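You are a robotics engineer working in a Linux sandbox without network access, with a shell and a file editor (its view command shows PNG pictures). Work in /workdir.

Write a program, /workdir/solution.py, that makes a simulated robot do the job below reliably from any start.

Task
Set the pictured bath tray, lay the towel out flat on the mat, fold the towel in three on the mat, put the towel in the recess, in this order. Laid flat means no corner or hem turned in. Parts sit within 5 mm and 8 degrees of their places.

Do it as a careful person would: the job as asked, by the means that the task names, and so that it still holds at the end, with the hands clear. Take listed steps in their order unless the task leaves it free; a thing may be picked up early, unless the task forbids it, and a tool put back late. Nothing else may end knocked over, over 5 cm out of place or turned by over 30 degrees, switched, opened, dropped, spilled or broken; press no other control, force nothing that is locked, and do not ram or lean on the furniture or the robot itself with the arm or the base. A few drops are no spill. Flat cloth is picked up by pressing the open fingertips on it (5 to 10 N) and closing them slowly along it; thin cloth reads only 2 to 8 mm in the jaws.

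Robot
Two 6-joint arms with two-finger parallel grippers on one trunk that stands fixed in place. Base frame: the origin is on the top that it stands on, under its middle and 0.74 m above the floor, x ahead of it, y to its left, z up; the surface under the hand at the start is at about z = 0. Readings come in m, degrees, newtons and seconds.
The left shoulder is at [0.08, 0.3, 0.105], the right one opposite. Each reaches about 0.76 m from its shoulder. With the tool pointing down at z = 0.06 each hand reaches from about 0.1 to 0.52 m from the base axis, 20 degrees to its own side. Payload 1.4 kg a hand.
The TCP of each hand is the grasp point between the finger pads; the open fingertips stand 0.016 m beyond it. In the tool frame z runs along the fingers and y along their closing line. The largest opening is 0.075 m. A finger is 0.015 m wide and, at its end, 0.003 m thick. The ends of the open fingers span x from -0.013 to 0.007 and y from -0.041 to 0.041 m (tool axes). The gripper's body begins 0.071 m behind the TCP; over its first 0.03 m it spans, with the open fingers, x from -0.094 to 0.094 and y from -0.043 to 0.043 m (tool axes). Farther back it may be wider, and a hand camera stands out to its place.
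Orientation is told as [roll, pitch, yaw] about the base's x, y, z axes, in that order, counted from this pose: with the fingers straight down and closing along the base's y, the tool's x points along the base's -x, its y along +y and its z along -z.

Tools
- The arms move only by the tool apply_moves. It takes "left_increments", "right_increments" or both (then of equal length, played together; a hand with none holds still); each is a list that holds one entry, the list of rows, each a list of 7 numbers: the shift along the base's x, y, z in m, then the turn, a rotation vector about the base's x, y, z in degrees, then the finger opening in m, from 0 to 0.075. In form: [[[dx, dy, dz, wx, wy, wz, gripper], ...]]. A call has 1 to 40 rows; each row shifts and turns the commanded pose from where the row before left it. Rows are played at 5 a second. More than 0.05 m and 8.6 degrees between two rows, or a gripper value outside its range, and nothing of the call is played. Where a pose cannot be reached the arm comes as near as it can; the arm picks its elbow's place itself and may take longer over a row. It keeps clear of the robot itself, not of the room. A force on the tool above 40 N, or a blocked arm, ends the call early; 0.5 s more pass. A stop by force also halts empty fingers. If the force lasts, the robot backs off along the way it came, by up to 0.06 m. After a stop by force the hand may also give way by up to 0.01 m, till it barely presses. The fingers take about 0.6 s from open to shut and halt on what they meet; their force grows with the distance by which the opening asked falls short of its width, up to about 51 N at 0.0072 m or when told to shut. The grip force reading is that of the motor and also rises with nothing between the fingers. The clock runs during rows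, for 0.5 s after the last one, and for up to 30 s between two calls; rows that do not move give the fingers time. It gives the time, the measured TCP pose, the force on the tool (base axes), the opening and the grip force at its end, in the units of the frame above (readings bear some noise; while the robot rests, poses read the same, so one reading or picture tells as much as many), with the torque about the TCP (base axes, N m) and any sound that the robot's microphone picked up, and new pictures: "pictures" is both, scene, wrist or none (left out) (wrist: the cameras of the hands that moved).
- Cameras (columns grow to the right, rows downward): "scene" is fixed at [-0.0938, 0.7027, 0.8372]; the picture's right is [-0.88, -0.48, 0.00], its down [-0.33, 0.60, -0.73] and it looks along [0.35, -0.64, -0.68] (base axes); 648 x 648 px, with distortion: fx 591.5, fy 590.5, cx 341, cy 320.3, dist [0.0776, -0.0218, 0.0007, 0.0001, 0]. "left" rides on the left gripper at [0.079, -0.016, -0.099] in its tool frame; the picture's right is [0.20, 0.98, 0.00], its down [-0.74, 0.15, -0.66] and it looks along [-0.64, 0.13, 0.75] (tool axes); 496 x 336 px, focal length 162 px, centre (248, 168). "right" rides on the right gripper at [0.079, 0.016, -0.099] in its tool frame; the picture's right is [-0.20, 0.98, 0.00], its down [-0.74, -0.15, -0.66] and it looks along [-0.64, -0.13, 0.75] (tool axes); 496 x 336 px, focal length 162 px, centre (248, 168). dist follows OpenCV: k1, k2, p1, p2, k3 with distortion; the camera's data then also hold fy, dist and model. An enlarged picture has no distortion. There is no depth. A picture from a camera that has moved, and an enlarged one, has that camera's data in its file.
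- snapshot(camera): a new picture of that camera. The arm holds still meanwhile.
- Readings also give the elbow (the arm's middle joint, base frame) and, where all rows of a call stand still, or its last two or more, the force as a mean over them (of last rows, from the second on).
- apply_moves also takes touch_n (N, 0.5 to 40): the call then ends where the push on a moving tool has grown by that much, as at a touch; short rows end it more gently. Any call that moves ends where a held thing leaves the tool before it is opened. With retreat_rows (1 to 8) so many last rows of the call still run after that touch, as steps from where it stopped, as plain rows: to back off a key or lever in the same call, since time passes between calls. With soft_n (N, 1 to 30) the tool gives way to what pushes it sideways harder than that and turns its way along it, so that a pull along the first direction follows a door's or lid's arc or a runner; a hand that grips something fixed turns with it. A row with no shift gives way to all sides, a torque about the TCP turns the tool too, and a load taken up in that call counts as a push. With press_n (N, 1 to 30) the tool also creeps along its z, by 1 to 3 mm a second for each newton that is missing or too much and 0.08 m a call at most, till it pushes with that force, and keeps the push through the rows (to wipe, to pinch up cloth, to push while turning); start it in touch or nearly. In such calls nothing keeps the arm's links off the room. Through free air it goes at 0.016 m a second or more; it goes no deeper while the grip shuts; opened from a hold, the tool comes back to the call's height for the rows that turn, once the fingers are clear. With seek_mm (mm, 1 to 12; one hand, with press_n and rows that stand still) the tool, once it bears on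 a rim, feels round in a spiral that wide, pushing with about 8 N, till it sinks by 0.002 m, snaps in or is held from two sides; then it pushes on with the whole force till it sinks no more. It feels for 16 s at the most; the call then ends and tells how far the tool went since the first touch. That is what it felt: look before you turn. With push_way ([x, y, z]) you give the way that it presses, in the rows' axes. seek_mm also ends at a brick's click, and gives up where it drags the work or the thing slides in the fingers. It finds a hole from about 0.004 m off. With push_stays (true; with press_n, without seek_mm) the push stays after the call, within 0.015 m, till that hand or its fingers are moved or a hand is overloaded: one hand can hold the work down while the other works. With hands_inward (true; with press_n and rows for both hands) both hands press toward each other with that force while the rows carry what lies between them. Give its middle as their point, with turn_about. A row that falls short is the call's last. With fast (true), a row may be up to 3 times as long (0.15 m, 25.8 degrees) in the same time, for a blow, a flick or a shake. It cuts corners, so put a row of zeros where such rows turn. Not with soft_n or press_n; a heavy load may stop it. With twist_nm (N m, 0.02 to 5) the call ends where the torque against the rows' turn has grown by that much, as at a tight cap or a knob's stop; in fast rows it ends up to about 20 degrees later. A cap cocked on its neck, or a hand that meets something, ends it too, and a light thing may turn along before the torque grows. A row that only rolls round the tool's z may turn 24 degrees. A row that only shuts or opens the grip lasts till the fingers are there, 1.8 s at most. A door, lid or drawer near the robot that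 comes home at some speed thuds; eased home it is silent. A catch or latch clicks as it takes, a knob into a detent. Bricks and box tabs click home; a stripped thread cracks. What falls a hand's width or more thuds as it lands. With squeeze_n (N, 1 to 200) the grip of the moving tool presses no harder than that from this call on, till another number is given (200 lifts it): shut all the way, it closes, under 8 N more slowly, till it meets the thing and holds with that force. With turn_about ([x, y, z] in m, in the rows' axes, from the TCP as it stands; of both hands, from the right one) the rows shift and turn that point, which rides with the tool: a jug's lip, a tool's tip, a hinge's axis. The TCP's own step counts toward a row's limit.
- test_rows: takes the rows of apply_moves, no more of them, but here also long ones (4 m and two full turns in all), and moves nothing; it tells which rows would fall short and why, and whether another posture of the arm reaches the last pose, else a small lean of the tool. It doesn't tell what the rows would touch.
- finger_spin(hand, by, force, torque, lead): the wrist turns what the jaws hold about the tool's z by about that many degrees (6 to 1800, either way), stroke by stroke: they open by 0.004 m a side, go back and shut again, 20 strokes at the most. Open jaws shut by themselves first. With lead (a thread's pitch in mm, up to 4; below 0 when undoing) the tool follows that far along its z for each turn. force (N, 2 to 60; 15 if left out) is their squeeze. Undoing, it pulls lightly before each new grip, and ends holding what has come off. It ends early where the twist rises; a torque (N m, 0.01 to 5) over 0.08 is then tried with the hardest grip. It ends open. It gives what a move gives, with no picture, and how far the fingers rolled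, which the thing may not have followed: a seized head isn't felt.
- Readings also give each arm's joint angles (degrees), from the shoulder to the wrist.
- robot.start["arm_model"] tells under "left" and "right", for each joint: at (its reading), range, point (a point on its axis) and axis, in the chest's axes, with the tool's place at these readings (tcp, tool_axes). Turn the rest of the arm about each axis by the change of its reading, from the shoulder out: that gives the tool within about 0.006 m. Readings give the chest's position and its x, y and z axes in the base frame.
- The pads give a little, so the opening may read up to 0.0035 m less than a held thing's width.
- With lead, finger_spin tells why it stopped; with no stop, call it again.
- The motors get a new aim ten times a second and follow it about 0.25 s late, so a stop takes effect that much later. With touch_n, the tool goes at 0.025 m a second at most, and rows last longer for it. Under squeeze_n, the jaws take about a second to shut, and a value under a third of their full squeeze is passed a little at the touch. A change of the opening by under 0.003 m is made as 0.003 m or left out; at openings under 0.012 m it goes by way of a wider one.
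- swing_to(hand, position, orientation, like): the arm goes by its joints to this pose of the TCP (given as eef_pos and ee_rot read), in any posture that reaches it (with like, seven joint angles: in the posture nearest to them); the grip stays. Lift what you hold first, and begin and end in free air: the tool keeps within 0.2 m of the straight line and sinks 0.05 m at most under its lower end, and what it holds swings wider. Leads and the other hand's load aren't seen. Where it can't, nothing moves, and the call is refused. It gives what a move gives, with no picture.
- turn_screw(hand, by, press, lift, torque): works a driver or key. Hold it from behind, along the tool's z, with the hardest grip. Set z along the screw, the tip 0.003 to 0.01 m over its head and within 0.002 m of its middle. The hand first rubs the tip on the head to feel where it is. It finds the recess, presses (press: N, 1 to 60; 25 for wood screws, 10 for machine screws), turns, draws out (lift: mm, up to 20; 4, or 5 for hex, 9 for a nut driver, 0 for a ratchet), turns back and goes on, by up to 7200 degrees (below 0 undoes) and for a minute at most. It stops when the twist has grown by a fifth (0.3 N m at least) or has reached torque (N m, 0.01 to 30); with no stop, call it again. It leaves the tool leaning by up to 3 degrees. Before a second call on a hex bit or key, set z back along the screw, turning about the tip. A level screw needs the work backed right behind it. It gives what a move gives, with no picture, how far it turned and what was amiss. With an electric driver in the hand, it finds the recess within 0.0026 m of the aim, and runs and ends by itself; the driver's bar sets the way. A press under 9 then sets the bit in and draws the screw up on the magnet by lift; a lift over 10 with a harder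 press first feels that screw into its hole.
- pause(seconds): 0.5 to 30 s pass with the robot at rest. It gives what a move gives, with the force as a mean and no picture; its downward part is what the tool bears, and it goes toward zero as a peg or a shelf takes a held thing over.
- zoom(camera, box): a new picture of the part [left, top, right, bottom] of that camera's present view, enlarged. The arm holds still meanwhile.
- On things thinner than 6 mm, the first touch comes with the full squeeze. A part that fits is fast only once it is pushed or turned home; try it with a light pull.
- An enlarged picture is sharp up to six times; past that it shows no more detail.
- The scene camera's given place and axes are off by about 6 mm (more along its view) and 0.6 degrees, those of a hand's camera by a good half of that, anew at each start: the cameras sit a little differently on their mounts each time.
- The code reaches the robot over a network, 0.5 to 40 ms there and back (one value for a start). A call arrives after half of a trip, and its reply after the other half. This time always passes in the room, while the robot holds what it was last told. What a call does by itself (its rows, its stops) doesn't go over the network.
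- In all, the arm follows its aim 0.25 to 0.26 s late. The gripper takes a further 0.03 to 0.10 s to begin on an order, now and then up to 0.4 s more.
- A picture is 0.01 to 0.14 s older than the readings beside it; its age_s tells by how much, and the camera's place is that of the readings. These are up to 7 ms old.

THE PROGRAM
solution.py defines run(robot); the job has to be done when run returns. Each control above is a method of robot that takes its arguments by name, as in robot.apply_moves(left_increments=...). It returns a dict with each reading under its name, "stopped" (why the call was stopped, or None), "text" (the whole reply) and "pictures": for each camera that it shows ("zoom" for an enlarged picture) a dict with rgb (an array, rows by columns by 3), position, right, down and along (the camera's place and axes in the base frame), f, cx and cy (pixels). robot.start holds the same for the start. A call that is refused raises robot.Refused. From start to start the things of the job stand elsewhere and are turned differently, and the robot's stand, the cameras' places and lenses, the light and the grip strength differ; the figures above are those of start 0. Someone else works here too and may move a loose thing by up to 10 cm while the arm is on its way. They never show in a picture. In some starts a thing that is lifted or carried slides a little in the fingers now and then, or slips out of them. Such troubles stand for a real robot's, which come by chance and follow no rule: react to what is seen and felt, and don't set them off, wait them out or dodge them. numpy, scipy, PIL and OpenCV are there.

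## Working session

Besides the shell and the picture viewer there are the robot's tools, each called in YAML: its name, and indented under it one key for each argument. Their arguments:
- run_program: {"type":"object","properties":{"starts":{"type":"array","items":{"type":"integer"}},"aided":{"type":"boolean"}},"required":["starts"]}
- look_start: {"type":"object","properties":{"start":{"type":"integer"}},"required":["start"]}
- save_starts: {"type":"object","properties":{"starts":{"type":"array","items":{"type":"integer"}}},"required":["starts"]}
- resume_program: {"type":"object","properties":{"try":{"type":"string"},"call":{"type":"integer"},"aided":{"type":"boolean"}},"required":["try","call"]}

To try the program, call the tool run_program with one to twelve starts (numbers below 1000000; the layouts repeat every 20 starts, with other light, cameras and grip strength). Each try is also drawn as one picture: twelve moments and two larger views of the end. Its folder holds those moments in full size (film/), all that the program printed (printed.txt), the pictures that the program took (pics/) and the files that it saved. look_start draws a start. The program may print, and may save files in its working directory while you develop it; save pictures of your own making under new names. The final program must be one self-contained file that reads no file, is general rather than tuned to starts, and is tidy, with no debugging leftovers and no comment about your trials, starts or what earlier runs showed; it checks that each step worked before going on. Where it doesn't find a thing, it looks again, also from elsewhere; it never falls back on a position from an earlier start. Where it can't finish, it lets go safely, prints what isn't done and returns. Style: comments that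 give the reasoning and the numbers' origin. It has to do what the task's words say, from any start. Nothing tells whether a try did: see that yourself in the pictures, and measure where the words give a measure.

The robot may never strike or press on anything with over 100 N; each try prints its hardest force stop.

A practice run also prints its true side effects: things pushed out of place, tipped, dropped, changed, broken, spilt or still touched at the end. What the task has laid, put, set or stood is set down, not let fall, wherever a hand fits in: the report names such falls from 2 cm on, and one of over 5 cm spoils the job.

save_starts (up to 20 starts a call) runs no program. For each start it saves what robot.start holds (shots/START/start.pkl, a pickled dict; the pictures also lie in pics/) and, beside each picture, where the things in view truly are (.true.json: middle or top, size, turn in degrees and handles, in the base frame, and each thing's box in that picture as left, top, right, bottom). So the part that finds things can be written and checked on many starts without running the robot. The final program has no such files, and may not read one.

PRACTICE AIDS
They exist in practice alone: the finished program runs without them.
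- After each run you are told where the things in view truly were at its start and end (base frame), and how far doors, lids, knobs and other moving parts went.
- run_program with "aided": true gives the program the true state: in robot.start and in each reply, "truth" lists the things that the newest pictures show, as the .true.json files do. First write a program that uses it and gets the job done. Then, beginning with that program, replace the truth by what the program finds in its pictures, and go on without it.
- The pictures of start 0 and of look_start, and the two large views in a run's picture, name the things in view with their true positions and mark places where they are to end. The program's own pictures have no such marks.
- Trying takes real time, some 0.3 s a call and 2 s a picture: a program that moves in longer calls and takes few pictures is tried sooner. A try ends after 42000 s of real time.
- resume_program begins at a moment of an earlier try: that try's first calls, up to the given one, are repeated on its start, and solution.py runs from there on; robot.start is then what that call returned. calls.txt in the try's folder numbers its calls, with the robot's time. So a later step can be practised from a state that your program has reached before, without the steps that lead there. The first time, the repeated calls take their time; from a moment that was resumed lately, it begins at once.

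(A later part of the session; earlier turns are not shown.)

```bash
cd /workdir; cat src/b_vision.py
```

```text
# ---------------------------------------------------------------- pictures

BALL = np.array([unit(way) for way in itertools.product((-1, 0, 1), repeat=3) if any(way)])


class View:
    """A picture with the pose of its camera and a mask of what the own hand hides."""

    def __init__(self, picture, frame, casts=None):
        """`casts` collects the table's hue as this camera has shown it so far."""
        self.frame = frame
        self.rgb = np.asarray(picture["rgb"])
        self.size = np.array(self.rgb.shape[1::-1])
        self.focal = np.array([picture["f"], picture.get("fy", picture["f"])])
        self.centre = np.array([picture["cx"], picture["cy"]])
        self.dist = picture.get("dist")
        self.smooth = cv2.GaussianBlur(self.rgb.astype(np.float32), (0, 0), 0.7)
        self.white = self.find_white([] if casts is None else casts)
        self.hidden = np.zeros(self.rgb.shape[:2], np.float32)
        self.fitted = False  # whether tray or mat have confirmed the pose
        self.maps = {}

    def find_white(self, casts):
        """The table's colour: its hue is the commonest bright and nearly grey one, and stays
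        with the camera; its brightness follows each picture's exposure."""
        pixels = self.smooth[::3, ::3].reshape(-1, 3)
        pixels = pixels[(pixels.max(axis=1) < 245) & (pixels[:, 1] > 110)]
        hues = tint(pixels, np.ones(3))[:, :2]
        counts, reds, blues = np.histogram2d(*hues.T, (30, 34), ((-0.1, 0.2), (-0.32, 0.02)), weights=pixels[:, 1] ** 3)
        red, blue = np.unravel_index(ndimage.gaussian_filter(counts, 1.2).argmax(), counts.shape)
        if counts.any() and len(casts) < 7:
            casts.append([reds[red] + 0.005, blues[blue] + 0.005])
        red, blue = np.median(casts, axis=0) if casts else (0.04, -0.14)
        table = pixels[np.linalg.norm(hues - [red, blue], axis=1) < 0.04, 1]
        green = np.clip(np.percentile(table, 65), 150, 220) if len(table) > 200 else 178.0
        return (green + 6) * np.exp([red, 0, blue]) - 6

    def at(self, frame):
        other = copy.copy(self)
        other.frame = frame
        return other

    @property
    def eye(self):
        return self.frame[:3, 3]

    def depth(self, points):
        return (np.asarray(points) - self.eye) @ self.frame[:3, 2]

    def project(self, points):
        local = (np.asarray(points) - self.eye) @ self.frame[:3, :3]
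        flat = local[..., :2] / np.maximum(local[..., 2:], 1e-3)
        if self.dist is not None:  # the tangential terms are below a tenth of a pixel
            square = np.minimum(np.sum(flat * flat, axis=-1, keepdims=True), 1.5)
            flat = flat * (1 + square * (self.dist[0] + square * (self.dist[1] + square * self.dist[4])))
        return flat * self.focal + self.centre

    def on_plane(self, pixels, z):
        """Where the pixels' rays meet a level plane (for cameras without distortion)."""
        flat = (np.asarray(pixels, float) - self.centre) / self.focal
        rays = np.concatenate([flat, np.ones_like(flat[..., :1])], axis=-1) @ self.frame[:3, :3].T
        return self.eye + rays * (z - self.eye[2]) / np.minimum(rays[..., 2:], -1e-3)

    def sample(self, pixels, image=None):
        image = self.smooth if image is None else image
        grid = np.clip(pixels - 0.5, -9, 9999).astype(np.float32).reshape(-1, pixels.shape[-2], 2)
        values = cv2.remap(image, grid, None, cv2.INTER_LINEAR, borderMode=cv2.BORDER_REPLICATE)
        return values.reshape(pixels.shape[:-1] + image.shape[2:])

    def shows(self, pixels):
        inside = ((pixels > 1) & (pixels < self.size - 1)).all(axis=-1)
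        return inside & (self.sample(pixels, self.hidden) < 0.1)

    def hide(self, points, rim=0.002):
        """Mask a convex solid, with a rim for the error of its place."""
        if self.depth(points).min() > 0.005:
            hull = cv2.convexHull(np.clip(self.project(points) - 0.5, -9999, 9999).round().astype(np.int32))
            cv2.fillConvexPoly(self.hidden, hull, 1.0)
            thickness = 2 * rim * self.focal[0] / self.depth(points).mean()
            cv2.polylines(self.hidden, [hull], True, 1.0, max(1, round(thickness)))

    def hide_balls(self, balls):
        for *centre, radius in balls:
            if self.depth(centre) > 1.3 * radius:
                self.hide(centre + radius * BALL)

    def tint(self, pixels):
        return tint(self.sample(pixels), self.white)

    def looks(self, likeness):
        """How much each pixel looks like a material."""
        if likeness not in self.maps:
            self.maps[likeness] = likeness(tint(self.smooth, self.white)).astype(np.float32)
        return self.maps[likeness]

    def without(self, solids):
        """A copy in which these convex solids are masked too."""
        other = copy.copy(self)
        other.hidden = self.hidden.copy()
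        for points in solids:
            other.hide(points)
        return other

    def telling(self, pixels):
        """Where the colour says something: not hidden, not burnt out, and not as dark as a motor."""
        colours = self.sample(pixels)
        return self.shows(pixels) & (colours.max(axis=-1) < 250) & (colours[..., 1] > 0.3 * self.white[1])


def tint(rgb, white):
    """Log red/green, log blue/green and log brightness against the table's colour; then the raw green.

    The first two hardly change in shadow or with the camera's colour cast."""
    red, green, blue = np.moveaxis(np.log((rgb + 6.0) / (white + 6.0)), -1, 0)
    return np.stack([red - green, blue - green, green, rgb[..., 1]], axis=-1)


def above(value, limit, softness):
    return np.clip((value - limit) / (2 * softness) + 0.5, 0, 1)


def warmth(t):
    return t[..., 0] - t[..., 1]


def blueness(t):
    """Log blue/green, less the yellowness that shadows have here."""
    return t[..., 1] - 0.1 * np.minimum(t[..., 2], 0)


# How much a tint looks like each material, from 0 to 1. The limits lie between the tints that
# these materials and their usual backgrounds have in light and in shade.

def like_wood(t):
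    return above(warmth(t), 0.35, 0.12) * above(t[..., 0], 0.0, 0.05)


def like_mat(t):
    return above(-t[..., 0], 0.17, 0.06) * above(-t[..., 1], -0.16, 0.05)


def like_towel(t):
    return above(t[..., 1], 0.17, 0.06) * above(t[..., 1] - t[..., 0], 0.26, 0.08)


def like_teal(t):
    return above(-t[..., 0], 0.42, 0.12) * above(t[..., 1] - 0.4 * t[..., 0], 0.05, 0.08)


def like_green(t):
    return above(-t[..., 0], 0.3, 0.08) * above(-t[..., 1] + 0.3 * t[..., 0], 0.02, 0.07)


def like_purple(t):
    return above(t[..., 0], 0.12, 0.06) * above(t[..., 1], 0.18, 0.1)


def like_card(t):
    return above(t[..., 0], 0.11, 0.04) * above(-t[..., 1], 0.25, 0.08) * above(-t[..., 2], 0.2, 0.15)


def like_soap(t):
    yellow = above(-blueness(t), 0.11, 0.05) * above(t[..., 2] - t[..., 1], -0.6, 0.2)
    burnt_out = above(t[..., 3], 243, 7)
    return np.maximum(yellow, burnt_out) * above(t[..., 0], -0.2, 0.05) * above(-t[..., 0] - 0.25 * t[..., 1], -0.06, 0.03)


def like_slate(t):
    cool = blueness(t) - t[..., 0]
    grey_blue = above(cool, 0.09, 0.04) * above(-blueness(t), -0.24, 0.04) * above(t[..., 0], -0.3, 0.06)
    return np.maximum(grey_blue, like_black(t))


def like_black(t):
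    return above(-t[..., 2], 1.0, 0.3) * above(-abs(t[..., 0]), -0.25, 0.08) * above(-t[..., 1], -0.2, 0.08)


def like_pale(t):
    return above(-np.hypot(t[..., 0], blueness(t)), -0.14, 0.05) * above(t[..., 2], -0.9, 0.25)


def like_clutter(t):
    """Any colour but those of the grey table and of the blue strip that the robot stands on."""
    strip = np.hypot(t[..., 0] + 0.15, blueness(t) - 0.28)
    return above(np.minimum(np.hypot(t[..., 0], blueness(t)), strip), 0.2, 0.04)


def table_grid(x_range, y_range, step):
    """Points on the table; the first index runs along x, the second along y."""
    x, y = np.meshgrid(np.arange(*x_range, step), np.arange(*y_range, step), indexing="ij")
    return np.stack([x, y, np.zeros_like(x)], axis=-1)


# ---------------------------------------------------------------- fitting models to edges

# A kind of edge is a function of the tints inside and outside it. It gives how well they fit,
# and whether the picture gets brighter (1), darker (-1) or changes in any way (0) going outward.

def wood_ends(inner, outer):
    return (warmth(inner) > 0.2) & (warmth(inner) > warmth(outer) + 0.13), 0


def wood_darkens(inner, outer):
    return warmth(inner) > 0.2, -1


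def hollow_ends(inner, outer):
    return (warmth(inner) > 0.15) & (warmth(outer) > 0.15), 1


def mat_ends(inner, outer):
    return (inner[..., 0] < -0.12) & (outer[..., 0] > inner[..., 0] + 0.06), 0


@functools.cache
def material_ends(likeness):
    def kind(inner, outer):
        inside = likeness(inner)
        return 0.25 + 0.3 * inside + 0.45 * np.maximum(inside - likeness(outer), 0), 0
    return kind


def find_edges(view, pixels, normals, kinds, reach):
    """For each sample, the offset along its normal to the best edge within its reach (or NaN)."""
    span = math.ceil(reach.max()) + 2
    steps = np.arange(-span, span + 0.1, 0.5)
    line = pixels[:, None] + steps[None, :, None] * normals[:, None]
    along = normals[:, None, ::-1] * [1, -1]
    colours = sum(view.sample(line + k * along) for k in (-1, 0, 1)) / 3
    steps = steps[4:-4]
    change, tints = colours[:, 5:-3] - colours[:, 3:-5], tint(colours, view.white)
    slope, fitting = np.linalg.norm(change, axis=2), np.zeros(change.shape[:2])
    for kind in set(kinds):
        rows = kinds == kind
        fitting[rows], sign = kind(tints[rows, :-8], tints[rows, 8:])
        if sign:
            slope[rows] = sign * change[rows].sum(axis=2) / math.sqrt(3)
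    fitting *= (slope >= np.roll(slope, 1, axis=1)) & (slope >= np.roll(slope, -1, axis=1))
    fitting *= view.shows(line[:, 4:-4]) & (abs(steps) < reach[:, None])
    # Grain grows with the root of the brightness; beyond 3 times the grain, nearness counts more.
    strength = slope / np.sqrt(colours[:, 4:-4].mean(axis=2) + 10)
    score = np.minimum(strength, 2.4 + 0.2 * strength) * np.exp(-0.7 * (steps / reach[:, None]) ** 2) * fitting
    rows, best = np.arange(len(pixels)), np.clip(score.argmax(axis=1), 1, len(steps) - 2)
    before, peak, after = slope[rows, best - 1], slope[rows, best], slope[rows, best + 1]
    offsets = steps[best] + 0.25 * (before - after) / np.minimum(before - 2 * peak + after, -1e-6)
    return np.where(score[rows, best] > 0.5, offsets, np.nan)


def slopes_of(function, x):
    value = function(x)
    return value, np.stack([(function(x + 1e-6 * e) - value) / 1e-6 for e in np.eye(len(x))], axis=-1)


def fit_edges(model, prior, start=None, doubt=1.0):
    """Fit unknowns x (mean zero, covariance `prior`) so that a model's edges lie on the pictures'.

    model(x) yields (view, pixels_of, normals, kinds, pixels per metre) for each picture.
    The search narrows round by round from `doubt` times the prior's spread. Returns x, its
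    covariance and the number of samples in view and of those that found their edge."""
    x = np.zeros(len(prior)) if start is None else start.copy()
    pull, covariance, count, found = np.linalg.inv(prior), prior, 0, 0
    for share in (1.0, 0.6, 0.3, 0.1, 0.0):
        parts, count = [], 0
        for view, pixels_of, normals, kinds, scale in model(x):
            pixels, slopes = slopes_of(pixels_of, x)
            keep = view.shows(pixels) if len(pixels) else np.zeros(0, bool)
            if not keep.any():
                continue
            slopes = np.einsum("ni,nij->nj", normals, slopes)[keep]
            # Edges are good to a quarter of a pixel and the models to a quarter of a millimetre.
            noise = np.hypot(0.25, 0.00025 * scale[keep])
            spread = doubt * share * np.sqrt(np.einsum("ni,ij,nj->n", slopes, prior, slopes))
            reach = np.minimum(2.5 * spread + 1 + 3.5 * noise, 30)
            offsets = find_edges(view, pixels[keep], normals[keep], kinds[keep], reach)
            good = np.isfinite(offsets)
            parts.append(np.column_stack([offsets, noise, reach, slopes])[good])
            count += keep.sum()
        data = np.vstack(parts) if parts else np.zeros((0, 3 + len(x)))
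        offsets, noise, reach, slopes = data[:, 0], data[:, 1], data[:, 2], data[:, 3:]
        step = np.zeros(len(x))
        for tolerance in (1.0, 0.5, 0.3, 0.2, 0.15, 0.15):
            misses = offsets - slopes @ step
            # Neighbouring samples err together, so each counts as a ninth of a measurement.
            weights = 1 / (1 + (misses / np.maximum(noise, tolerance * reach)) ** 2) / (3 * noise) ** 2
            covariance = np.linalg.inv(pull + slopes.T @ (weights[:, None] * slopes))
            step = covariance @ (slopes.T @ (weights * offsets) - pull @ x)
        x = x + step
        found = int(np.sum(abs(offsets - slopes @ step) < 2.5 * noise))
    return x, covariance, int(count), found


def outward(view, points, tangents):
    """Outward picture normals of an outline that runs anticlockwise seen from above."""
    along = view.project(points + 1e-4 * tangents) - view.project(points)
    along /= np.linalg.norm(along, axis=1, keepdims=True) + 1e-12
    return along[:, ::-1] * [-1, 1]


# ---------------------------------------------------------------- tray and mat

# The tray in its own frame: x along its length toward the mouthwash hole, y toward the recess.
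# Outer sizes are the product's; the hollows were measured in enlarged pictures.
TRAY_HALF = np.array([0.175, 0.125])
TRAY_TOP = 0.024
ROW_Y = -0.072
HOLE_X = {"mouthwash": 0.1365, "lotion": 0.0743, "bath oil": 0.012, "tub": -0.0582}
POCKET_X, POCKET_HALF = -0.135, np.array([0.027, 0.0382])
RECESS_Y, RECESS_HALF, RECESS_FLOOR = 0.049, np.array([0.1667, 0.0677]), 0.006
WALL_X = 0.41  # the wall behind the tray
MAT_HALF = 0.185


def rectangle(centre, half, z, step, trim):
    """Points and tangents along a rectangle, anticlockwise, leaving out its rounded corners."""
    corners = np.asarray(centre) + np.asarray(half) * [[-1, -1], [1, -1], [1, 1], [-1, 1]]
    rows = []
    for a, b in zip(corners, np.roll(corners, -1, axis=0)):
        way = unit(b - a)
        rows += [[*(a + s * way), z, *way, 0] for s in np.arange(trim, norm(b - a) - trim, step)]
    return np.array(rows)


def circle(centre, radius, z, count):
    turn = np.linspace(0, 2 * math.pi, count, endpoint=False)
    cos, sin = np.cos(turn), np.sin(turn)
    return np.column_stack([centre[0] + radius * cos, centre[1] + radius * sin, z + 0 * cos, -sin, cos, 0 * cos])


# The hollows have a 2 mm chamfer; its lower edge is the one that shows.
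TRAY_RIM = rectangle((0, 0), TRAY_HALF, TRAY_TOP - 0.0004, 0.006, 0.008)
TRAY_HOLLOWS = np.vstack(
    [rectangle((0, RECESS_Y), RECESS_HALF, TRAY_TOP - 0.002, 0.006, 0.008),
     rectangle((POCKET_X, ROW_Y), POCKET_HALF, TRAY_TOP - 0.002, 0.004, 0.004)]
    + [circle((x, ROW_Y), 0.0216 if name == "tub" else 0.0163, TRAY_TOP - 0.002, 20)
       for name, x in HOLE_X.items()])
MAT_RIM = rectangle((0, 0), (MAT_HALF, MAT_HALF), 0.0, 0.006, 0.016)


def inside_rectangle(points, place, half):
    """Distance inside (positive) a rectangle at place = (x, y, yaw)."""
    local = apply(inverse(flat_pose(*place)), points)
    return np.min(half - abs(local[..., :2]), axis=-1)


def card_clearance(points, tray):
    """Rough distance to the instruction card, which leans back behind the tray's far end."""
    x, y, z = np.moveaxis(apply(inverse(tray), points), -1, 0)
    gaps = np.stack([0.93 * (0.18 + 0.39 * z - x), abs(y - 0.035) - 0.195, z - 0.275], axis=-1)
    return solid_distance(gaps)


class Survey:
    """A Kalman filter over both arms' errors and the places of tray and mat.

    Every hand picture that shows some of their edges improves it, and gets its own exact pose."""

    # What the arm model leaves unexplained in one picture, and how far the tray may creep.
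    PICTURE_NOISE = np.r_[[0.0009] * 3, [0.17 * DEG] * 3, 0.0002, 0.0002, 0.03 * DEG, [1e-5] * 3]

    def __init__(self, arms, tray, mat):
        self.arms = arms
        self.places = np.r_[tray, mat]
        # The scene camera's 6 mm and 0.6 degrees make about 2 cm on the table.
        sigma = np.r_[Arm.ERROR_SIGMA, Arm.ERROR_SIGMA, [0.02, 0.02, 3 * DEG] * 2]
        self.covariance = np.diag(sigma ** 2)

    @property
    def tray(self):
        return flat_pose(*self.places[:3])

    @property
    def mat(self):
        return flat_pose(*self.places[3:])

    def doubt_tray(self):
        """Forget how exactly the tray's place was known."""
        self.covariance[-6:-3, -6:-3] += np.diag([0.03, 0.03, 8 * DEG]) ** 2

    def locate(self, view, arm, q):
        """The camera's pose as fitted to tray and mat, and whether the fit is sound."""
        count = len(Arm.ERROR_SIGMA)
        slopes = np.zeros((12, len(self.covariance)))
        first = self.arms.index(arm) * count
        slopes[:6, first:first + count] = arm.camera_slopes(q)
        slopes[6:, -6:] = np.eye(6)
        prior = slopes @ self.covariance @ slopes.T + np.diag(self.PICTURE_NOISE ** 2)
        vague = np.sqrt(np.diag(prior)[[0, 1, 2, 6, 7, 9, 10]].max()) > 0.03 or self.spread(view, prior) > 5
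        start = self.fit_areas(view, prior) if vague else None
        doubt = min(1.0, 3 / max(self.spread(view, prior), 1e-6)) if vague else 1.0
        x, covariance, seen, found = fit_edges(lambda x: [self.edges(view, x)], prior, start, doubt)
        pull = np.linalg.inv(prior)
        # 45 is far out for a chi-square of 12 degrees of freedom.
        if found < 25 or found < 0.35 * seen or x @ pull @ x > 45:
            return view.frame, False
        gain = self.covariance @ slopes.T @ pull
        change = gain @ x
        self.covariance = self.covariance - gain @ (prior - covariance) @ gain.T
        for k, each in enumerate(self.arms):
            each.error = each.error + change[k * count:(k + 1) * count]
        # Hand back the pose as measured against the tray's filtered place.
        fitted = flat_pose(*(self.places[:3] + x[6:9]))
        self.places = self.places + change[-6:]
        return self.tray @ inverse(fitted) @ nudged(view.frame, x[:6]), True

    def spread(self, view, prior):
        """How far off the expected edges may be, in pixels of a whole picture."""
        _, pixels_of, normals, _, _ = self.edges(view, np.zeros(12))
        pixels, slopes = slopes_of(pixels_of, np.zeros(12))
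        keep = view.shows(pixels) if len(pixels) else []
        slopes = np.einsum("ni,nij->nj", normals, slopes)[keep]
        if not len(slopes):
            return 0.0
        spreads = np.sqrt(np.einsum("ni,ij,nj->n", slopes, prior, slopes))
        return float(np.percentile(spreads, 80)) * min(1.0, 170 / view.focal[0])

    def edges(self, view, x):
        seen = view.at(nudged(view.frame, x[:6]))
        tray, mat = flat_pose(*(self.places[:3] + x[6:9])), flat_pose(*(self.places[3:] + x[9:]))
        samples = np.vstack([TRAY_RIM, TRAY_HOLLOWS, MAT_RIM])
        on_mat = (np.arange(len(samples)) >= len(samples) - len(MAT_RIM))[:, None]
        points = np.where(on_mat, apply(mat, samples[:, :3]), apply(tray, samples[:, :3]))
        tangents = np.where(on_mat, samples[:, 3:] @ mat[:3, :3].T, samples[:, 3:] @ tray[:3, :3].T)
        sight = seen.eye - points
        facing = np.sum(np.cross(tangents, UP) * sight, axis=1) > 0
        kinds = np.where(on_mat[:, 0], mat_ends, hollow_ends)
        kinds[:len(TRAY_RIM)] = np.where(facing[:len(TRAY_RIM)], wood_darkens, wood_ends)
        # The tray hides the mat's rim behind it, and the card stands on a part of it.
        grazing = points + sight * (TRAY_TOP + 0.003) / np.maximum(sight[:, 2:], 1e-3)
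        covered = inside_rectangle(grazing, self.places[:3] + x[6:9], TRAY_HALF) > -0.002
        covered |= card_clearance(points, tray) < 0.004
        keep = (seen.depth(points) > 0.02) & ~(on_mat[:, 0] & covered)
        local, on_mat = samples[keep, :3], on_mat[keep]

        def pixels_of(x):
            placed = np.where(on_mat, apply(flat_pose(*(self.places[3:] + x[9:])), local),
                              apply(flat_pose(*(self.places[:3] + x[6:9])), local))
            return view.at(nudged(view.frame, x[:6])).project(placed)

        normals = outward(seen, points[keep], tangents[keep])
        return view, pixels_of, normals, kinds[keep], view.focal[0] / seen.depth(points[keep])

    def fit_areas(self, view, prior):
        """A first fit, from afar: lay the tray on the wooden pixels and the mat on the green ones."""
        pixels = np.stack(np.meshgrid(*[np.arange(3.0, n, 6) for n in view.size]), axis=-1).reshape(-1, 2)
        colours = view.tint(pixels)
        ground = view.on_plane(pixels, 0.0)
        keep = view.telling(pixels) & (like_towel(colours) < 0.5)
        keep &= np.linalg.norm(ground - view.eye, axis=1) < 0.8
        pixels, colours = pixels[keep], colours[keep]
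        labels = np.r_[like_wood(colours), like_mat(colours)]
        x, pull = np.zeros(12), np.linalg.inv(prior)

        def depths(x):
            seen = view.at(nudged(view.frame, x[:6]))
            tray = [inside_rectangle(seen.on_plane(pixels, z), self.places[:3] + x[6:9], TRAY_HALF)
                    for z in (0.0, TRAY_TOP)]
            mat = inside_rectangle(seen.on_plane(pixels, 0.0), self.places[3:] + x[9:], MAT_HALF)
            return np.r_[np.maximum(*tray), np.where(tray[1] > 0, np.minimum(mat, -tray[1]), mat)]

        for blur in (0.015, 0.015, 0.012, 0.01, 0.008, 0.006, 0.005, 0.004, 0.003, 0.003):
            depth, slopes = slopes_of(depths, x)
            share = 0.5 + 0.5 * np.tanh(depth / blur / 2)
            slopes = slopes * (share * (1 - share) / blur)[:, None]
            x = x + np.linalg.solve(pull + slopes.T @ slopes, slopes.T @ (labels - share) - pull @ x)
        return x


def find_rectangle(views, likeness, half, z):
    """(x, y, yaw) of the rectangle of this colour within reach, or None; hidden parts do no harm."""
    step = 0.005
    grid = table_grid((0.0, 0.7), (-0.75, 0.75), step)
    votes, voters = 0.0, 1e-6
    for view in views:
        pixels = view.project(grid + z * UP)
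        voting = view.telling(pixels) & (view.depth(grid) > 0.02)
        votes, voters = votes + voting * likeness(view.tint(pixels)), voters + voting
    mask = np.minimum(2 * votes / voters, 1).astype(np.float32)
    reach = step * math.ceil((norm(half) + 0.04) / step)
    patch = table_grid((-reach, reach + step / 2), (-reach, reach + step / 2), step)
    best = (0.4 * 4 * half[0] * half[1] / step ** 2, None)  # at least 40 % of it must show
    for yaw in np.radians(np.arange(-90, 90, 3) if half[0] != half[1] else np.arange(-45, 45, 3)):
        depth = inside_rectangle(patch, (0, 0, yaw), half)
        kernel = np.where(depth > 0, 1.0, -1.0 * (depth > -0.03)).astype(np.float32)
        score = cv2.filter2D(mask, -1, kernel, borderType=cv2.BORDER_CONSTANT)
        cell = np.unravel_index(score.argmax(), score.shape)
        if score[cell] > best[0]:
            best = (score[cell], np.r_[grid[cell][:2], yaw])
    return best[1]
```

```bash
cd /workdir; cat src/c_motion.py
```

```text
# ---------------------------------------------------------------- keeping clear

def ball_gaps(balls, others):
    return cdist(balls[:, :3], others[:, :3]) - others[:, 3] - balls[:, 3:]


class Room:
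    """What the arms must keep clear of."""

    def __init__(self, survey):
        self.survey = survey
        self.things = {}  # the tray's parts by name, as far as they have been found
        self.strangers = np.zeros((0, 4))  # balls round whatever else stands about

    def clearance(self, balls, but=()):
        """The least gap between the balls and the room, leaving out the things named."""
        points, tray = balls[:, :3], self.survey.tray
        local = apply(inverse(tray), points)
        # The scene camera's post rises between the arms.
        gaps = [card_clearance(points, tray), WALL_X - local[:, 0],
                np.hypot(np.maximum(points[:, 0] - 0.05, 0), points[:, 1]) - 0.05]
        if "table" not in but:
            gaps.append(points[:, 2])
        if "tray" not in but:
            gaps.append(solid_distance(abs(local) - np.r_[TRAY_HALF, TRAY_TOP]))
        least = (np.min(gaps, axis=0) - balls[:, 3]).min()
        low = balls[points[:, 2] - balls[:, 3] < 0.14]
        if len(low):
            reach = low[:, :3].min(axis=0) - 0.11, low[:, :3].max(axis=0) + 0.11
            for name, thing in self.things.items():
                if name not in but and (thing.middle > reach[0]).all() and (thing.middle < reach[1]).all():
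                    least = min(least, (thing.distance(low[:, :3]) - low[:, 3]).min())
            strangers = self.strangers[((self.strangers[:, :3] > reach[0]) & (self.strangers[:, :3] < reach[1])).all(axis=1)]
            if len(strangers):
                least = min(least, ball_gaps(low, strangers).min())
        return float(least)


# ---------------------------------------------------------------- moving and looking

def paced(curves, step=0.035, turn=5.5 * DEG):
    """Paths of equal length along curves {arm: share -> posture}, easing in and out.

    The default steps leave room under a row's limits (0.05 m, 8.6 degrees) for the joints' lag."""
    def posture(curve, share):
        q = curve(share)
        if q is None:
            raise Trouble("a pose on the way is out of reach")
        return q

    shares, costs = np.linspace(0, 1, 13), np.full(12, 1e-6)
    for arm, curve in curves.items():
        tools = [arm.chain(posture(curve, share))[0] for share in shares]
        costs = np.maximum(costs, [max(norm(b[:3, 3] - a[:3, 3]) / step, norm(rotvec(b[:3, :3] @ a[:3, :3].T)) / turn)
                                   for a, b in zip(tools, tools[1:])])
    count = math.ceil(costs.sum() + (1.5 if costs.sum() > 0.3 else 0))
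    rows = np.arange(count) + 0.5
    speeds = np.minimum(1, np.minimum(rows / 1.2, (count - rows) / 1.8))
    shares = np.interp(np.cumsum(speeds) / speeds.sum(), np.r_[0, np.cumsum(costs)] / costs.sum(), shares)
    return {arm: [posture(curve, share) for share in shares] for arm, curve in curves.items()}


def straight(arm, goal, start=None):
    """The curve that takes the hand along a straight line."""
    start = arm.hand() if start is None else start
    return lambda share: arm.solve(between(start, goal, share), margin=0.0)


def tips_at(place, axes):
    """The pose with the middle of the fingertips at this place."""
    return pose(place - TIP * axes[:, 2], axes)


def tips_of(tool):
    return apply(tool, [0, 0, TIP])


def leaning(arm, tool):
    """The posture for a pose, with the fingers leant outward about their tips as far as reach needs."""
    tips = tips_of(tool)

    def leant(angle):
        return arm.solve(tips_at(tips, rot(angle * level(arm.bearing(tips) - 90 * DEG)) @ tool[:3, :3]))

    enough = next((angle for angle in np.radians(np.arange(0, 90, 6)) if leant(angle) is not None), None)
    if enough is None:
        return None
    for step in np.radians([3, 1.5, 0.75, 0.4, 0.2, 0.1]):
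        if enough >= step and leant(enough - step) is not None:
            enough -= step
    return leant(enough)


def by_joints(start, goal):
    return lambda share: start + share * (goal - start)


class Rig:
    """Both arms with their cameras, and what is known of the room."""

    def __init__(self, robot):
        self.robot = robot
        self.arms = self.left, self.right = [Arm(name, robot.start) for name in ("left", "right")]
        self.survey = self.room = None
        self.casts = {arm: [] for arm in self.arms}
        self.lookouts = {arm: self.list_lookouts(arm) for arm in self.arms}

    def other(self, arm):
        return self.left if arm is self.right else self.right

    def play(self, paths, grips=None, rest=0, **options):
        """Run paths {arm: postures}, with openings {arm: one a row}; returns why it stopped, or None."""
        grips = {arm: list((grips or {}).get(arm, [arm.grip])) for arm in paths}
        count = max(len(rows) for rows in [*paths.values(), *grips.values()]) + rest
        commands = {arm: arm.aims(path) for arm, path in paths.items()}
        for arm in paths:
            commands[arm] += commands[arm][-1:] * (count + 1 - len(commands[arm]))
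            grips[arm] += grips[arm][-1:] * (count - len(grips[arm]))
        row = 0
        while row < count:  # halve the rows that reversing joints have made too long
            steps = np.array([arm.rows(commands[arm][row:row + 2], [0])[0] for arm in paths])
            if max(np.linalg.norm(steps[:, :3], axis=1) / 0.049) < 1 > max(np.linalg.norm(steps[:, 3:6], axis=1) / 8.4):
                row += 1
                continue
            for arm in paths:
                commands[arm].insert(row + 1, (commands[arm][row] + commands[arm][row + 1]) / 2)
                grips[arm].insert(row, grips[arm][row])
            count += 1
        for first in range(0, count, 40):
            rows = {arm: arm.rows(commands[arm][first:first + 41], grips[arm][first:first + 40]) for arm in paths}
            before = {arm: arm.q for arm in paths}
            reply = self.robot.apply_moves(
                **{arm.name + "_increments": [np.array(rows[arm]).tolist()] for arm in paths}, **options)
            for arm in self.arms:
                arm.read(reply)
            for arm in paths:
                arm.grip = rows[arm][-1][6]
                arm.anchor(before[arm], None if reply["stopped"] or "press_n" in options
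                           else commands[arm][first:first + 41])
            if reply["stopped"]:
                return reply["stopped"]
        return None

    def move(self, paths, grips=None, rest=0, **options):
        """As `play`, for moves that nothing should stop."""
        stopped = self.play(paths, grips, rest, **options)
        if stopped:
            raise Trouble(f"a move was {stopped}")

    def set_grip(self, widths, rest=0, **options):
        self.move({arm: [] for arm in widths}, {arm: [width] for arm, width in widths.items()}, rest, **options)

    def slide(self, goals, step=0.035, rest=0):
        """Take the hands {arm: pose} there along straight lines."""
        self.move(paced({arm: straight(arm, goal) for arm, goal in goals.items()}, step), rest=rest)

    def settle(self, goals, within=0.001):
        """Work off what friction has left of the way to the poses."""
        for _ in range(3):
            off = {arm: arm.solve(goal, margin=0.0) for arm, goal in goals.items()
                   if norm(arm.hand()[:3, 3] - goal[:3, 3]) > within}
            off = {arm: by_joints(arm.q, q) for arm, q in off.items() if q is not None}
            if off:
                self.move(paced(off), rest=1)

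    def gap(self, arm, q, width=None, load=(), beside=None, near=()):
        """The arm's clearance in a posture, also from its own foot and the other arm.

        `load` are points that ride with the tool, `beside` is the other arm's posture, and
        `near` names what fingers and load are meant to come close to."""
        tool, other, links = arm.hand(q), self.other(arm), arm.links_as_balls(q)
        finger = FINGER_SKIN + [0, (arm.width if width is None else width) / 2, 0]
        fingers = as_balls(apply(tool, np.vstack([finger, finger * [1, -1, 1], *load])))
        body = np.vstack([as_balls(apply(tool, BODY_SKIN)), links])
        return min(self.room.clearance(fingers, near), self.room.clearance(body),
                   ball_gaps(np.vstack([fingers, body[:-8]]), arm.base).min(),
                   ball_gaps(np.vstack([fingers, body]), other.bulk(other.q if beside is None else beside)).min())

    def route(self, arm, goal, **options):
        """Postures to pass on the way to a goal, and the least clearance on that way."""
        def leaning_back(q, angle):  # raises the hand and draws it in
            return q - [0, angle * DEG, 0, 0, 0, 0]

        # Near its ends a way cannot be clearer than the ends themselves.
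        ends = [self.gap(arm, q, **options) for q in (arm.q, goal)]
        best = (-math.inf, None)
        for up, down in ((0, 0), (0, 12), (12, 0), (15, 15), (30, 30), (45, 45)):
            stops = [arm.q] + [leaning_back(arm.q, up)] * (up > 0) + [leaning_back(goal, down)] * (down > 0) + [goal]
            way = [a + share * (b - a) for a, b in zip(stops, stops[1:])
                   for share in np.linspace(0, 1, 2 + int(abs(b - a).max() / (4 * DEG)))]
            least = min(self.gap(arm, q, **options) for q in way)
            if least > best[0]:
                best = (least, stops)
            if least > min(0.025, min(ends) - 0.003):
                break
        return best[1], best[0] - min(0.0, *ends)

    def travel(self, arm, goal, grip=None, rest=0, **options):
        """Go to a posture through free air."""
        stops, least = self.route(arm, goal, width=max(arm.width, grip or 0), **options)
        if least < -0.003:
            raise Trouble(f"the {arm.name} arm has no clear way")
        path = [q for a, b in zip(stops, stops[1:]) for q in paced({arm: by_joints(a, b)})[arm]]
        # The fingers wait till the hand has left whatever it stood over.
        self.move({arm: path}, None if grip is None else {arm: [arm.grip] * (len(path) // 2) + [grip] * 3}, rest)

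    def travel_together(self, goals, grip=None):
        """Take one or both arms to postures {arm: goal}, at once where that way is clear."""
        if len(goals) == 2:
            paths = paced({arm: by_joints(arm.q, goal) for arm, goal in goals.items()})
            if all(self.gap(arm, q, FULL_OPEN, beside=beside) > 0.015
                   for arm in goals for q, beside in zip(paths[arm], paths[self.other(arm)])):
                return self.move(paths, None if grip is None else {arm: [grip] for arm in goals})
        for arm in sorted(goals, key=lambda arm: -self.route(arm, goals[arm])[1]):
            self.travel(arm, goals[arm], grip)

    def view(self, arm, picture):
        """A hand camera's picture, with both arms masked out."""
        view = View(picture, arm.camera(), self.casts[arm])
        for solid in hand_solids(arm.width):
            view.hide(apply(arm.hand(), solid))
        other = self.other(arm)
        view.hide_balls(np.vstack([other.bulk(other.q), arm.links_as_balls(arm.q)[6:], other.base, arm.base]))
        return view

    def look(self, arm, covers=()):
        """A picture from where the hand is; if it shows tray or mat, it also feeds the calibration.

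        `covers` are convex solids that may hide these, besides the room's things."""
        picture = self.robot.snapshot(camera=arm.name)["pictures"][arm.name]
        arm.read_pose(camera_pose(picture) @ inverse(arm.mount), arm.q)  # the arm may have crept on
        view = self.view(arm, picture)
        if self.survey:
            covers = [*covers, *(thing.corners() for thing in self.room.things.values())]
            view.frame, view.fitted = self.survey.locate(view.without(covers), arm, arm.q)
        return view

    def look_closer(self, arm, view, points):
        """An enlargement of the part of the last picture that holds these points."""
        pixels = view.project(points)
        low, high = pixels.min(axis=0), pixels.max(axis=0)
        size = view.size * np.clip(((high - low) / view.size).max(), 1 / 5, 1)
        corner = np.clip((low + high - size) / 2, 0, view.size - size)
        reply = self.robot.zoom(camera=arm.name, box=[int(edge) for edge in (*corner, *(corner + size))])
        return self.view(arm, reply["pictures"]["zoom"]).at(view.frame)

    @staticmethod
    def list_lookouts(arm):
        """Postures with the hand above everything on the table, and their cameras' poses."""
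        grid = itertools.product([0], (-25, -10, 5, 20, 35, 50), (40, 58, 76, 94, 112), (30, 55, 80),
                                 (40, 65, 90, 115, 140), (-110, -75, -40, 0, 40, 75, 110))
        postures = np.radians(list(grid))
        tools = np.array([arm.chain(q)[0] for q in postures])
        cameras = tools @ arm.mount
        keep = (np.minimum(tools[:, 2, 3], cameras[:, 2, 3]) > 0.145) & (cameras[:, 2, 2] < -0.3)
        return postures[keep], cameras[keep]

    def lookout(self, arm, points, distance, elevation, earlier=()):
        """The posture that best shows the points: from about this distance and elevation,
        from other sides than the earlier views, and without a long way to go."""
        postures, cameras = self.lookouts[arm]
        blank = View({"rgb": np.zeros((336, 496, 3)), "f": 162, "cx": 248, "cy": 168}, arm.mount)
        for solid in hand_solids(AJAR):
            blank.hide(solid, 0.008)
        blank = blank.at(np.eye(4))
        options, scores = [], []
        for swing in arm.bearing(points.mean(axis=0)) + np.radians(np.arange(-60, 61, 15)):
            frames = pose(arm.foot, rot(swing * UP)) @ pose(-arm.foot) @ cameras
            sights = points - frames[:, None, :3, 3]
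            ranges = np.linalg.norm(sights, axis=2)
            pixels = blank.project(sights @ frames[:, :3, :3])
            shown = blank.shows(pixels) * above(np.minimum(pixels, blank.size - pixels).min(axis=2), 14, 8)
            worth = shown * np.exp(-((np.arcsin(-sights[..., 2] / ranges) - elevation) / (35 * DEG)) ** 2
                                   - (np.log(ranges / distance) / 0.8) ** 2)
            novelty = 1.0
            for view in earlier:
                old = (points - view.eye) / np.linalg.norm(points - view.eye, axis=1, keepdims=True)
                parallax = np.linalg.norm(sights / ranges[..., None] - old, axis=2)
                novelty = np.where(view.shows(view.project(points)), 0.6 * np.minimum(novelty, parallax / 0.6 + 0.05), novelty)
            options.append(postures + [arm.signs[0] * swing, 0, 0, 0, 0, 0])
            scores.append((worth * novelty).mean(axis=1) * shown.mean(axis=1)
                          * np.exp(-0.12 * abs(options[-1] - arm.q).max(axis=1)))
        options, scores, other = np.vstack(options), np.concatenate(scores), self.other(arm)
        best = (0.0, None)
        for k in np.argsort(-scores)[:400]:
            if scores[k] <= best[0]:
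                break
            if self.gap(arm, options[k], FULL_OPEN) > 0.035:
                rays = points + np.linspace(0.1, 1, 12)[:, None, None] * (arm.camera(options[k])[:3, 3] - points)
                blocked = (card_clearance(rays, self.survey.tray) < 0).any(axis=0)
                arms = np.vstack([other.bulk(other.q), arm.links_as_balls(options[k])[6:]])
                blocked |= (ball_gaps(as_balls(rays.reshape(-1, 3)), arms) < 0.005).reshape(12, len(points), -1).any(axis=(0, 2))
                best = max(best, (scores[k] * (1 - blocked.mean()) ** 3, k), key=lambda entry: entry[0])
        if best[1] is None:
            raise Trouble(f"the {arm.name} arm has no place to look from")
        return options[best[1]]

    def look_at(self, arm, points, distance, elevation, earlier=()):
        self.travel(arm, self.lookout(arm, points, distance, elevation, earlier), AJAR, rest=1)
        return self.look(arm)


# The cameras look down from 0.47 m in these postures (degrees), with the hands above the card.
OVERVIEW = {"left": (12, -10, 76, 80, 65, 110), "right": (45, -10, 76, 80, 115, -110)}


def find_workplace(rig):
    """Find tray and mat, and calibrate both arms against them."""
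    rig.move(paced({arm: by_joints(arm.q, arm.q - np.radians([0, 25, 0, 0, 0, 0])) for arm in rig.arms}))
    views = []
    for outward_turn in (0, 30, 60):
        goals = {arm: np.radians(OVERVIEW[arm.name]) - [outward_turn * DEG, 0, 0, 0, 0, 0] for arm in rig.arms}
        rig.move(paced({arm: by_joints(arm.q, q) for arm, q in goals.items()}), rest=1)
        scene = rig.robot.snapshot(camera="scene")["pictures"]["scene"]
        views += [View(scene, camera_pose(scene))] + [rig.look(arm) for arm in rig.arms]
        tray = find_rectangle(views, like_wood, TRAY_HALF, TRAY_TOP)
        mat = find_rectangle(views, like_mat, np.full(2, MAT_HALF), 0.0)
        if tray is None or mat is None:
            continue
        survey = Survey(rig.arms, tray, mat)
        if any([survey.locate(view.at(arm.camera()), arm, arm.q)[1] for arm, view in zip(rig.arms, views[-2:])]):
            rig.survey, rig.room = survey, Room(survey)
            return
    raise Trouble("tray and mat were not found")


def calibrate(rig, arm, points):
    """Look at points on tray or mat from three sides in working postures."""
    views = []
    for _ in range(6):
        views.append(rig.look_at(arm, points, 0.22, 55 * DEG, views))
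        if sum(view.fitted for view in views) == 3:
            return
    raise Trouble(f"the {arm.name} camera does not recognise tray or mat")
```

```bash
cd /workdir; cat src/d_things.py
```

```text
# ---------------------------------------------------------------- the tray's parts

def ring(half_x, half_y, corner, z, count=24):
    """Points round a rectangle with rounded corners, which is a circle where they meet."""
    turn = (np.arange(count) + 0.5) * 2 * math.pi / count
    ways = np.column_stack([np.cos(turn), np.sin(turn), 0 * turn])
    return np.sign(ways) * [half_x - corner, half_y - corner, 0] + corner * ways + z * UP


def along_outline(points, step):
    """Points at equal steps round a closed outline, and for each the index of its segment."""
    closed = np.vstack([points, points[:1]])
    lengths = np.r_[0, np.cumsum(np.linalg.norm(np.diff(closed, axis=0), axis=1))]
    places = np.arange(step / 2, lengths[-1], step)
    return (np.column_stack([np.interp(places, lengths, axis) for axis in closed.T]),
            np.searchsorted(lengths, places) - 1)


class Thing:
    """A part of the tray: a stack of prisms, with its frame in the middle of its foot.

    Each piece is (half length, half width, corner radius, bevel, bottom, top) in mm and its
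    material. `mark` numbers the piece whose colour tells it best from everything else."""

    def __init__(self, name, pieces, mark=0):
        self.name, self.frame = name, None
        self.sizes = np.array([piece[:-1] for piece in pieces]) / 1000
        self.materials = [piece[-1] for piece in pieces]
        self.half, self.height = self.sizes[0, :2], self.sizes[-1, -1]
        self.round = self.sizes[0, 0] == self.sizes[0, 2]
        self.levels = self.sizes[:, 4:].mean(axis=1)
        self.mark, self.mark_material = self.levels[mark] * UP, self.materials[mark]
        self.hulls = [np.vstack([ring(x - inset, y - inset, corner - inset, z) for inset, z in
                                 ((bevel, low), (0, low + bevel), (0, high - bevel), (bevel, high))])
                      for x, y, corner, bevel, low, high in self.sizes]
        self.skin = np.vstack([along_outline(ring(*self.sizes[0, :3], z), 0.012)[0]
                               for z in np.linspace(0, self.height, 2 + int(self.height / 0.025))])

    @property
    def middle(self):
        return apply(self.frame, self.height / 2 * UP)

    def corners(self, frame=None):
        return apply(self.frame if frame is None else frame, np.vstack(self.hulls))

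    def distance(self, points):
        local = apply(inverse(self.frame), points)
        x, y, corner = self.sizes[0, :3]
        return solid_distance(np.stack([solid_distance(abs(local[..., :2]) - [x - corner, y - corner]) - corner,
                                        abs(local[..., 2] - self.height / 2) - self.height / 2], axis=-1))

    def pieces_in(self, view, frame):
        """For each piece, from the farthest to the nearest: its number and its outline in 3D and in pixels."""
        pieces = []
        for k in np.argsort(-abs(self.levels - apply(inverse(frame), view.eye)[2])):
            pixels = view.project(apply(frame, self.hulls[k])).astype(np.float32)
            order = cv2.convexHull(pixels, returnPoints=False)[:, 0]
            pieces.append((k, self.hulls[k][order], pixels[order]))
        return pieces

    def match(self, frame, views):
        """How well the pictures show it at this pose (1 at best, about 0 for nothing), and how
        many of them show the place. Its pieces must have their colours, and a halo must not."""
        score = weights = shown = 0.0
        middle = apply(frame, self.height / 2 * UP)
        for view in views:
            if view.depth(middle) < 0.02 + self.height / 2:
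                continue
            pieces = self.pieces_in(view, frame)
            halo = int(np.clip(0.008 * view.focal[0] / view.depth(middle), 3, 12))
            pixels = np.vstack([outline for _, _, outline in pieces])
            low = np.clip(pixels.min(axis=0) - halo - 1, 0, view.size).astype(int)
            high = np.clip(pixels.max(axis=0) + halo + 2, 0, view.size).astype(int)
            if (high - low).min() < 2:
                continue
            window = np.s_[low[1]:high[1], low[0]:high[0]]
            drawn, clear = np.zeros((high - low)[::-1], np.uint8), view.hidden[window] < 0.1
            for k, _, outline in pieces:
                cv2.fillConvexPoly(drawn, np.round((outline - low - 0.5) * 4).astype(np.int32), int(k) + 1, shift=2)
            share = np.sum((drawn > 0) & clear) / max(cv2.contourArea(cv2.convexHull(pixels)), 1)
            shown += min(share, 1)
            for likeness in set(self.materials):
                own = np.array([False] + [material is likeness for material in self.materials])[drawn]
                around = cv2.dilate(own.astype(np.uint8), np.ones((3, 3)), iterations=halo) * (drawn == 0) * clear
                colours, area = view.looks(likeness)[window], np.sum(own & clear)
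                weight = min(share, 1) * area / (area + 25)
                inside = colours[own & clear].sum() / max(area, 1)
                if likeness is like_pale:  # the table is pale too, so this can only speak against it
                    score += 0.6 * weight * min(inside - 0.7, 0)
                else:
                    score += weight * (inside - 0.7 * np.sum(colours * around) / max(around.sum(), 1))
                    weights += weight
        return score / max(weights, 0.5), shown

    def edges(self, view, frame_of, x):
        """The visible outlines of its pieces, as `fit_edges` wants them."""
        frame = frame_of(x)
        pieces = self.pieces_in(view, frame)
        scale = view.focal[0] / view.depth(apply(frame, self.height / 2 * UP))
        points, normals, kinds = [], [], []
        for i, (k, outline, pixels) in enumerate(pieces):
            samples, segments = along_outline(outline, max(2.5 / scale, 0.002))
            ways = (np.roll(pixels, -1, axis=0) - pixels)[segments]
            free = [all(cv2.pointPolygonTest(nearer, tuple(map(float, pixel)), True) < -1.5
                        for _, _, nearer in pieces[i + 1:]) for pixel in view.project(apply(frame, samples))]
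            points.append(samples[free])
            normals.append((ways[:, ::-1] * [1, -1] / (np.linalg.norm(ways, axis=1, keepdims=True) + 1e-9))[free])
            kinds += [material_ends(self.materials[k])] * sum(free)
        points = np.vstack(points)
        return (view, lambda x: view.project(apply(frame_of(x), points)), np.vstack(normals), np.array(kinds),
                view.focal[0] / np.maximum(view.depth(apply(frame, points)), 0.03))

    def fit(self, frame, views, sigma, axes=None):
        """Its pose fitted to its outlines, and the share of them that was found.

        sigma: how far it may be shifted along and turned about each of `axes` (else the base's)."""
        axes = np.eye(3) if axes is None else axes
        middle = frame @ pose(self.height / 2 * UP)

        def frame_of(x):
            return nudged(middle, np.r_[axes @ x[:3], axes @ x[3:]]) @ pose(-self.height / 2 * UP)

        views = [view for view in views if view.depth(self.corners(frame)).min() > 0.02]
        x, _, seen, found = fit_edges(lambda x: [self.edges(view, frame_of, x) for view in views],
                                      np.diag(np.square(sigma)))
        return frame_of(x), found / max(seen, 15)

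    def confirm(self, frame, views):
        """Its pose refitted as it rests on something level, and a score that nears 2 when colours
        and outlines both agree. The other things and the backgrounds stay under 1."""
        frame, share = self.fit(frame, views, [0.004, 0.004, 0.0007, 0.003, 0.003, 7 * DEG])
        return frame, self.match(frame, views)[0] + share

    def search(self, views, spots, fallen=False):
        """Its best pose, upright or on its side, with its mark over one of these spots; and the score."""
        if fallen:
            turns = [rot(yaw * DEG * UP) @ rot([90 * DEG, 0, 0]) for yaw in range(0, 360, 20)]
        else:
            turns = [rot(yaw * DEG * UP) for yaw in ([0] if self.round else range(0, 180, 20))]
        marks = spots + (self.half[1] if fallen else self.mark[2]) * UP
        votes, voters = 0.0, 0.3
        for view in views:
            pixels = view.project(marks[:, None] + 0.007 * BALL[::3])
            shown = view.shows(pixels) & (view.depth(marks) > 0.02)[:, None]
            votes = votes + (shown * view.sample(pixels, view.looks(self.mark_material))).mean(axis=1)
            voters = voters + shown.mean(axis=1)
        votes, found = votes / voters, []
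        while len(found) < 20 and (votes.max() > 0.25 or not found):
            mark = marks[votes.argmax()]
            votes = np.where(np.linalg.norm(marks - mark, axis=1) < 0.028, -1, votes)
            found.append(self.climb([pose(mark - turn @ self.mark, turn) for turn in turns], views, 0.008))
        found = [self.climb([frame], views, 0.003)[0] for frame, _ in sorted(found, key=lambda entry: -entry[1])[:4]]
        return max((self.confirm(frame, views) for frame in found), key=lambda entry: entry[1])

    def climb(self, frames, views, step, axes=None):
        """From the best of these poses, shift it along the first two axes (else the base's) and
        turn it about the third for as long as the match gets better."""
        first, second, third = (np.eye(3) if axes is None else axes).T
        best = (frames[0], -math.inf)
        for _ in range(7):
            better = max(((frame, self.match(frame, views)[0]) for frame in frames), key=lambda entry: entry[1])
            if better[1] <= best[1]:
                break
            best, mark = better, apply(better[0], self.mark)
            frames = [shifted(best[0], step * way) for way in (first, -first, second, -second)]
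            if not self.round or abs(best[0][:3, 2] @ third) < 0.5:
                frames += [pose(mark, rot(side * 25 * step * third)) @ pose(-mark) @ best[0] for side in (-1, 1)]
        return best


def bottle(name, body, mark):
    return Thing(name, [(15, 15, 15, 0.5, 0, 19.5, body), (15, 15, 15, 0, 19.5, 44.5, like_pale),
                        (15, 15, 15, 0.5, 44.5, 71, body), (11.5, 11.5, 11.5, 0.5, 71, 88, like_black)], mark)


def tray_parts():
    """The parts in the order of the card. Sizes and colours were taken from enlarged pictures."""
    return [bottle("mouthwash", like_teal, 2), bottle("lotion", like_pale, 3), bottle("bath oil", like_purple, 2),
            Thing("tub", [(20, 20, 20, 0.3, 0, 25, like_card), (20, 20, 20, 0, 25, 56, like_pale),
                          (20, 20, 20, 0.3, 56, 64, like_card), (18, 18, 18, 0, 64, 75, like_card),
                          (16, 16, 16, 0, 75, 76, like_pale)], 2),
            Thing("lid", [(20.5, 20.5, 20.5, 0.5, 0, 18, like_green)]),
            Thing("dish", [(36, 25, 6, 0.5, 0, 18, like_slate)]),
            Thing("soap", [(27.5, 17.5, 5, 2, 0, 21, like_soap)])]


def find_strangers(views, spots, room):
    """Balls round whatever else stands on these spots: what looks colourful from every side.

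    White caps and labels pass for table, so a tall thing is taken to be as tall as a bottle."""
    known = [thing.corners() for thing in room.things.values()]
    known.append(apply(room.survey.tray, box_corners(*np.outer(TRAY_HALF, (-1, 1)), (0, TRAY_TOP))))
    views = [view.without(known) for view in views]
    balls = []
    for z, heights in ((0.01, [0.008]), (0.05, [0.03, 0.055, 0.078])):
        points, colourful, witnesses = spots + z * UP, True, 0
        for view in views:
            pixels = view.project(points)
            behind = apply(inverse(room.survey.tray), view.on_plane(pixels, 0.0))
            shown = view.shows(pixels) & (view.depth(points) > 0.03) & (behind[:, 0] < WALL_X - 0.02)
            colourful = colourful & (~shown | (view.sample(pixels, view.looks(like_clutter)) > 0.3))
            witnesses = witnesses + shown
        points = points[colourful & (witnesses >= 2) & (card_clearance(points, room.survey.tray) > 0.02)]
        for thing in room.things.values():
            points = points[thing.distance(points) > 0.012]
        cells, counts = np.unique(np.round(points[:, :2] / 0.012), axis=0, return_counts=True)
        balls += [[*(0.012 * cell), height, 0.013] for cell in cells[counts > 2] for height in heights]
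    return np.array(balls).reshape(-1, 4)
```

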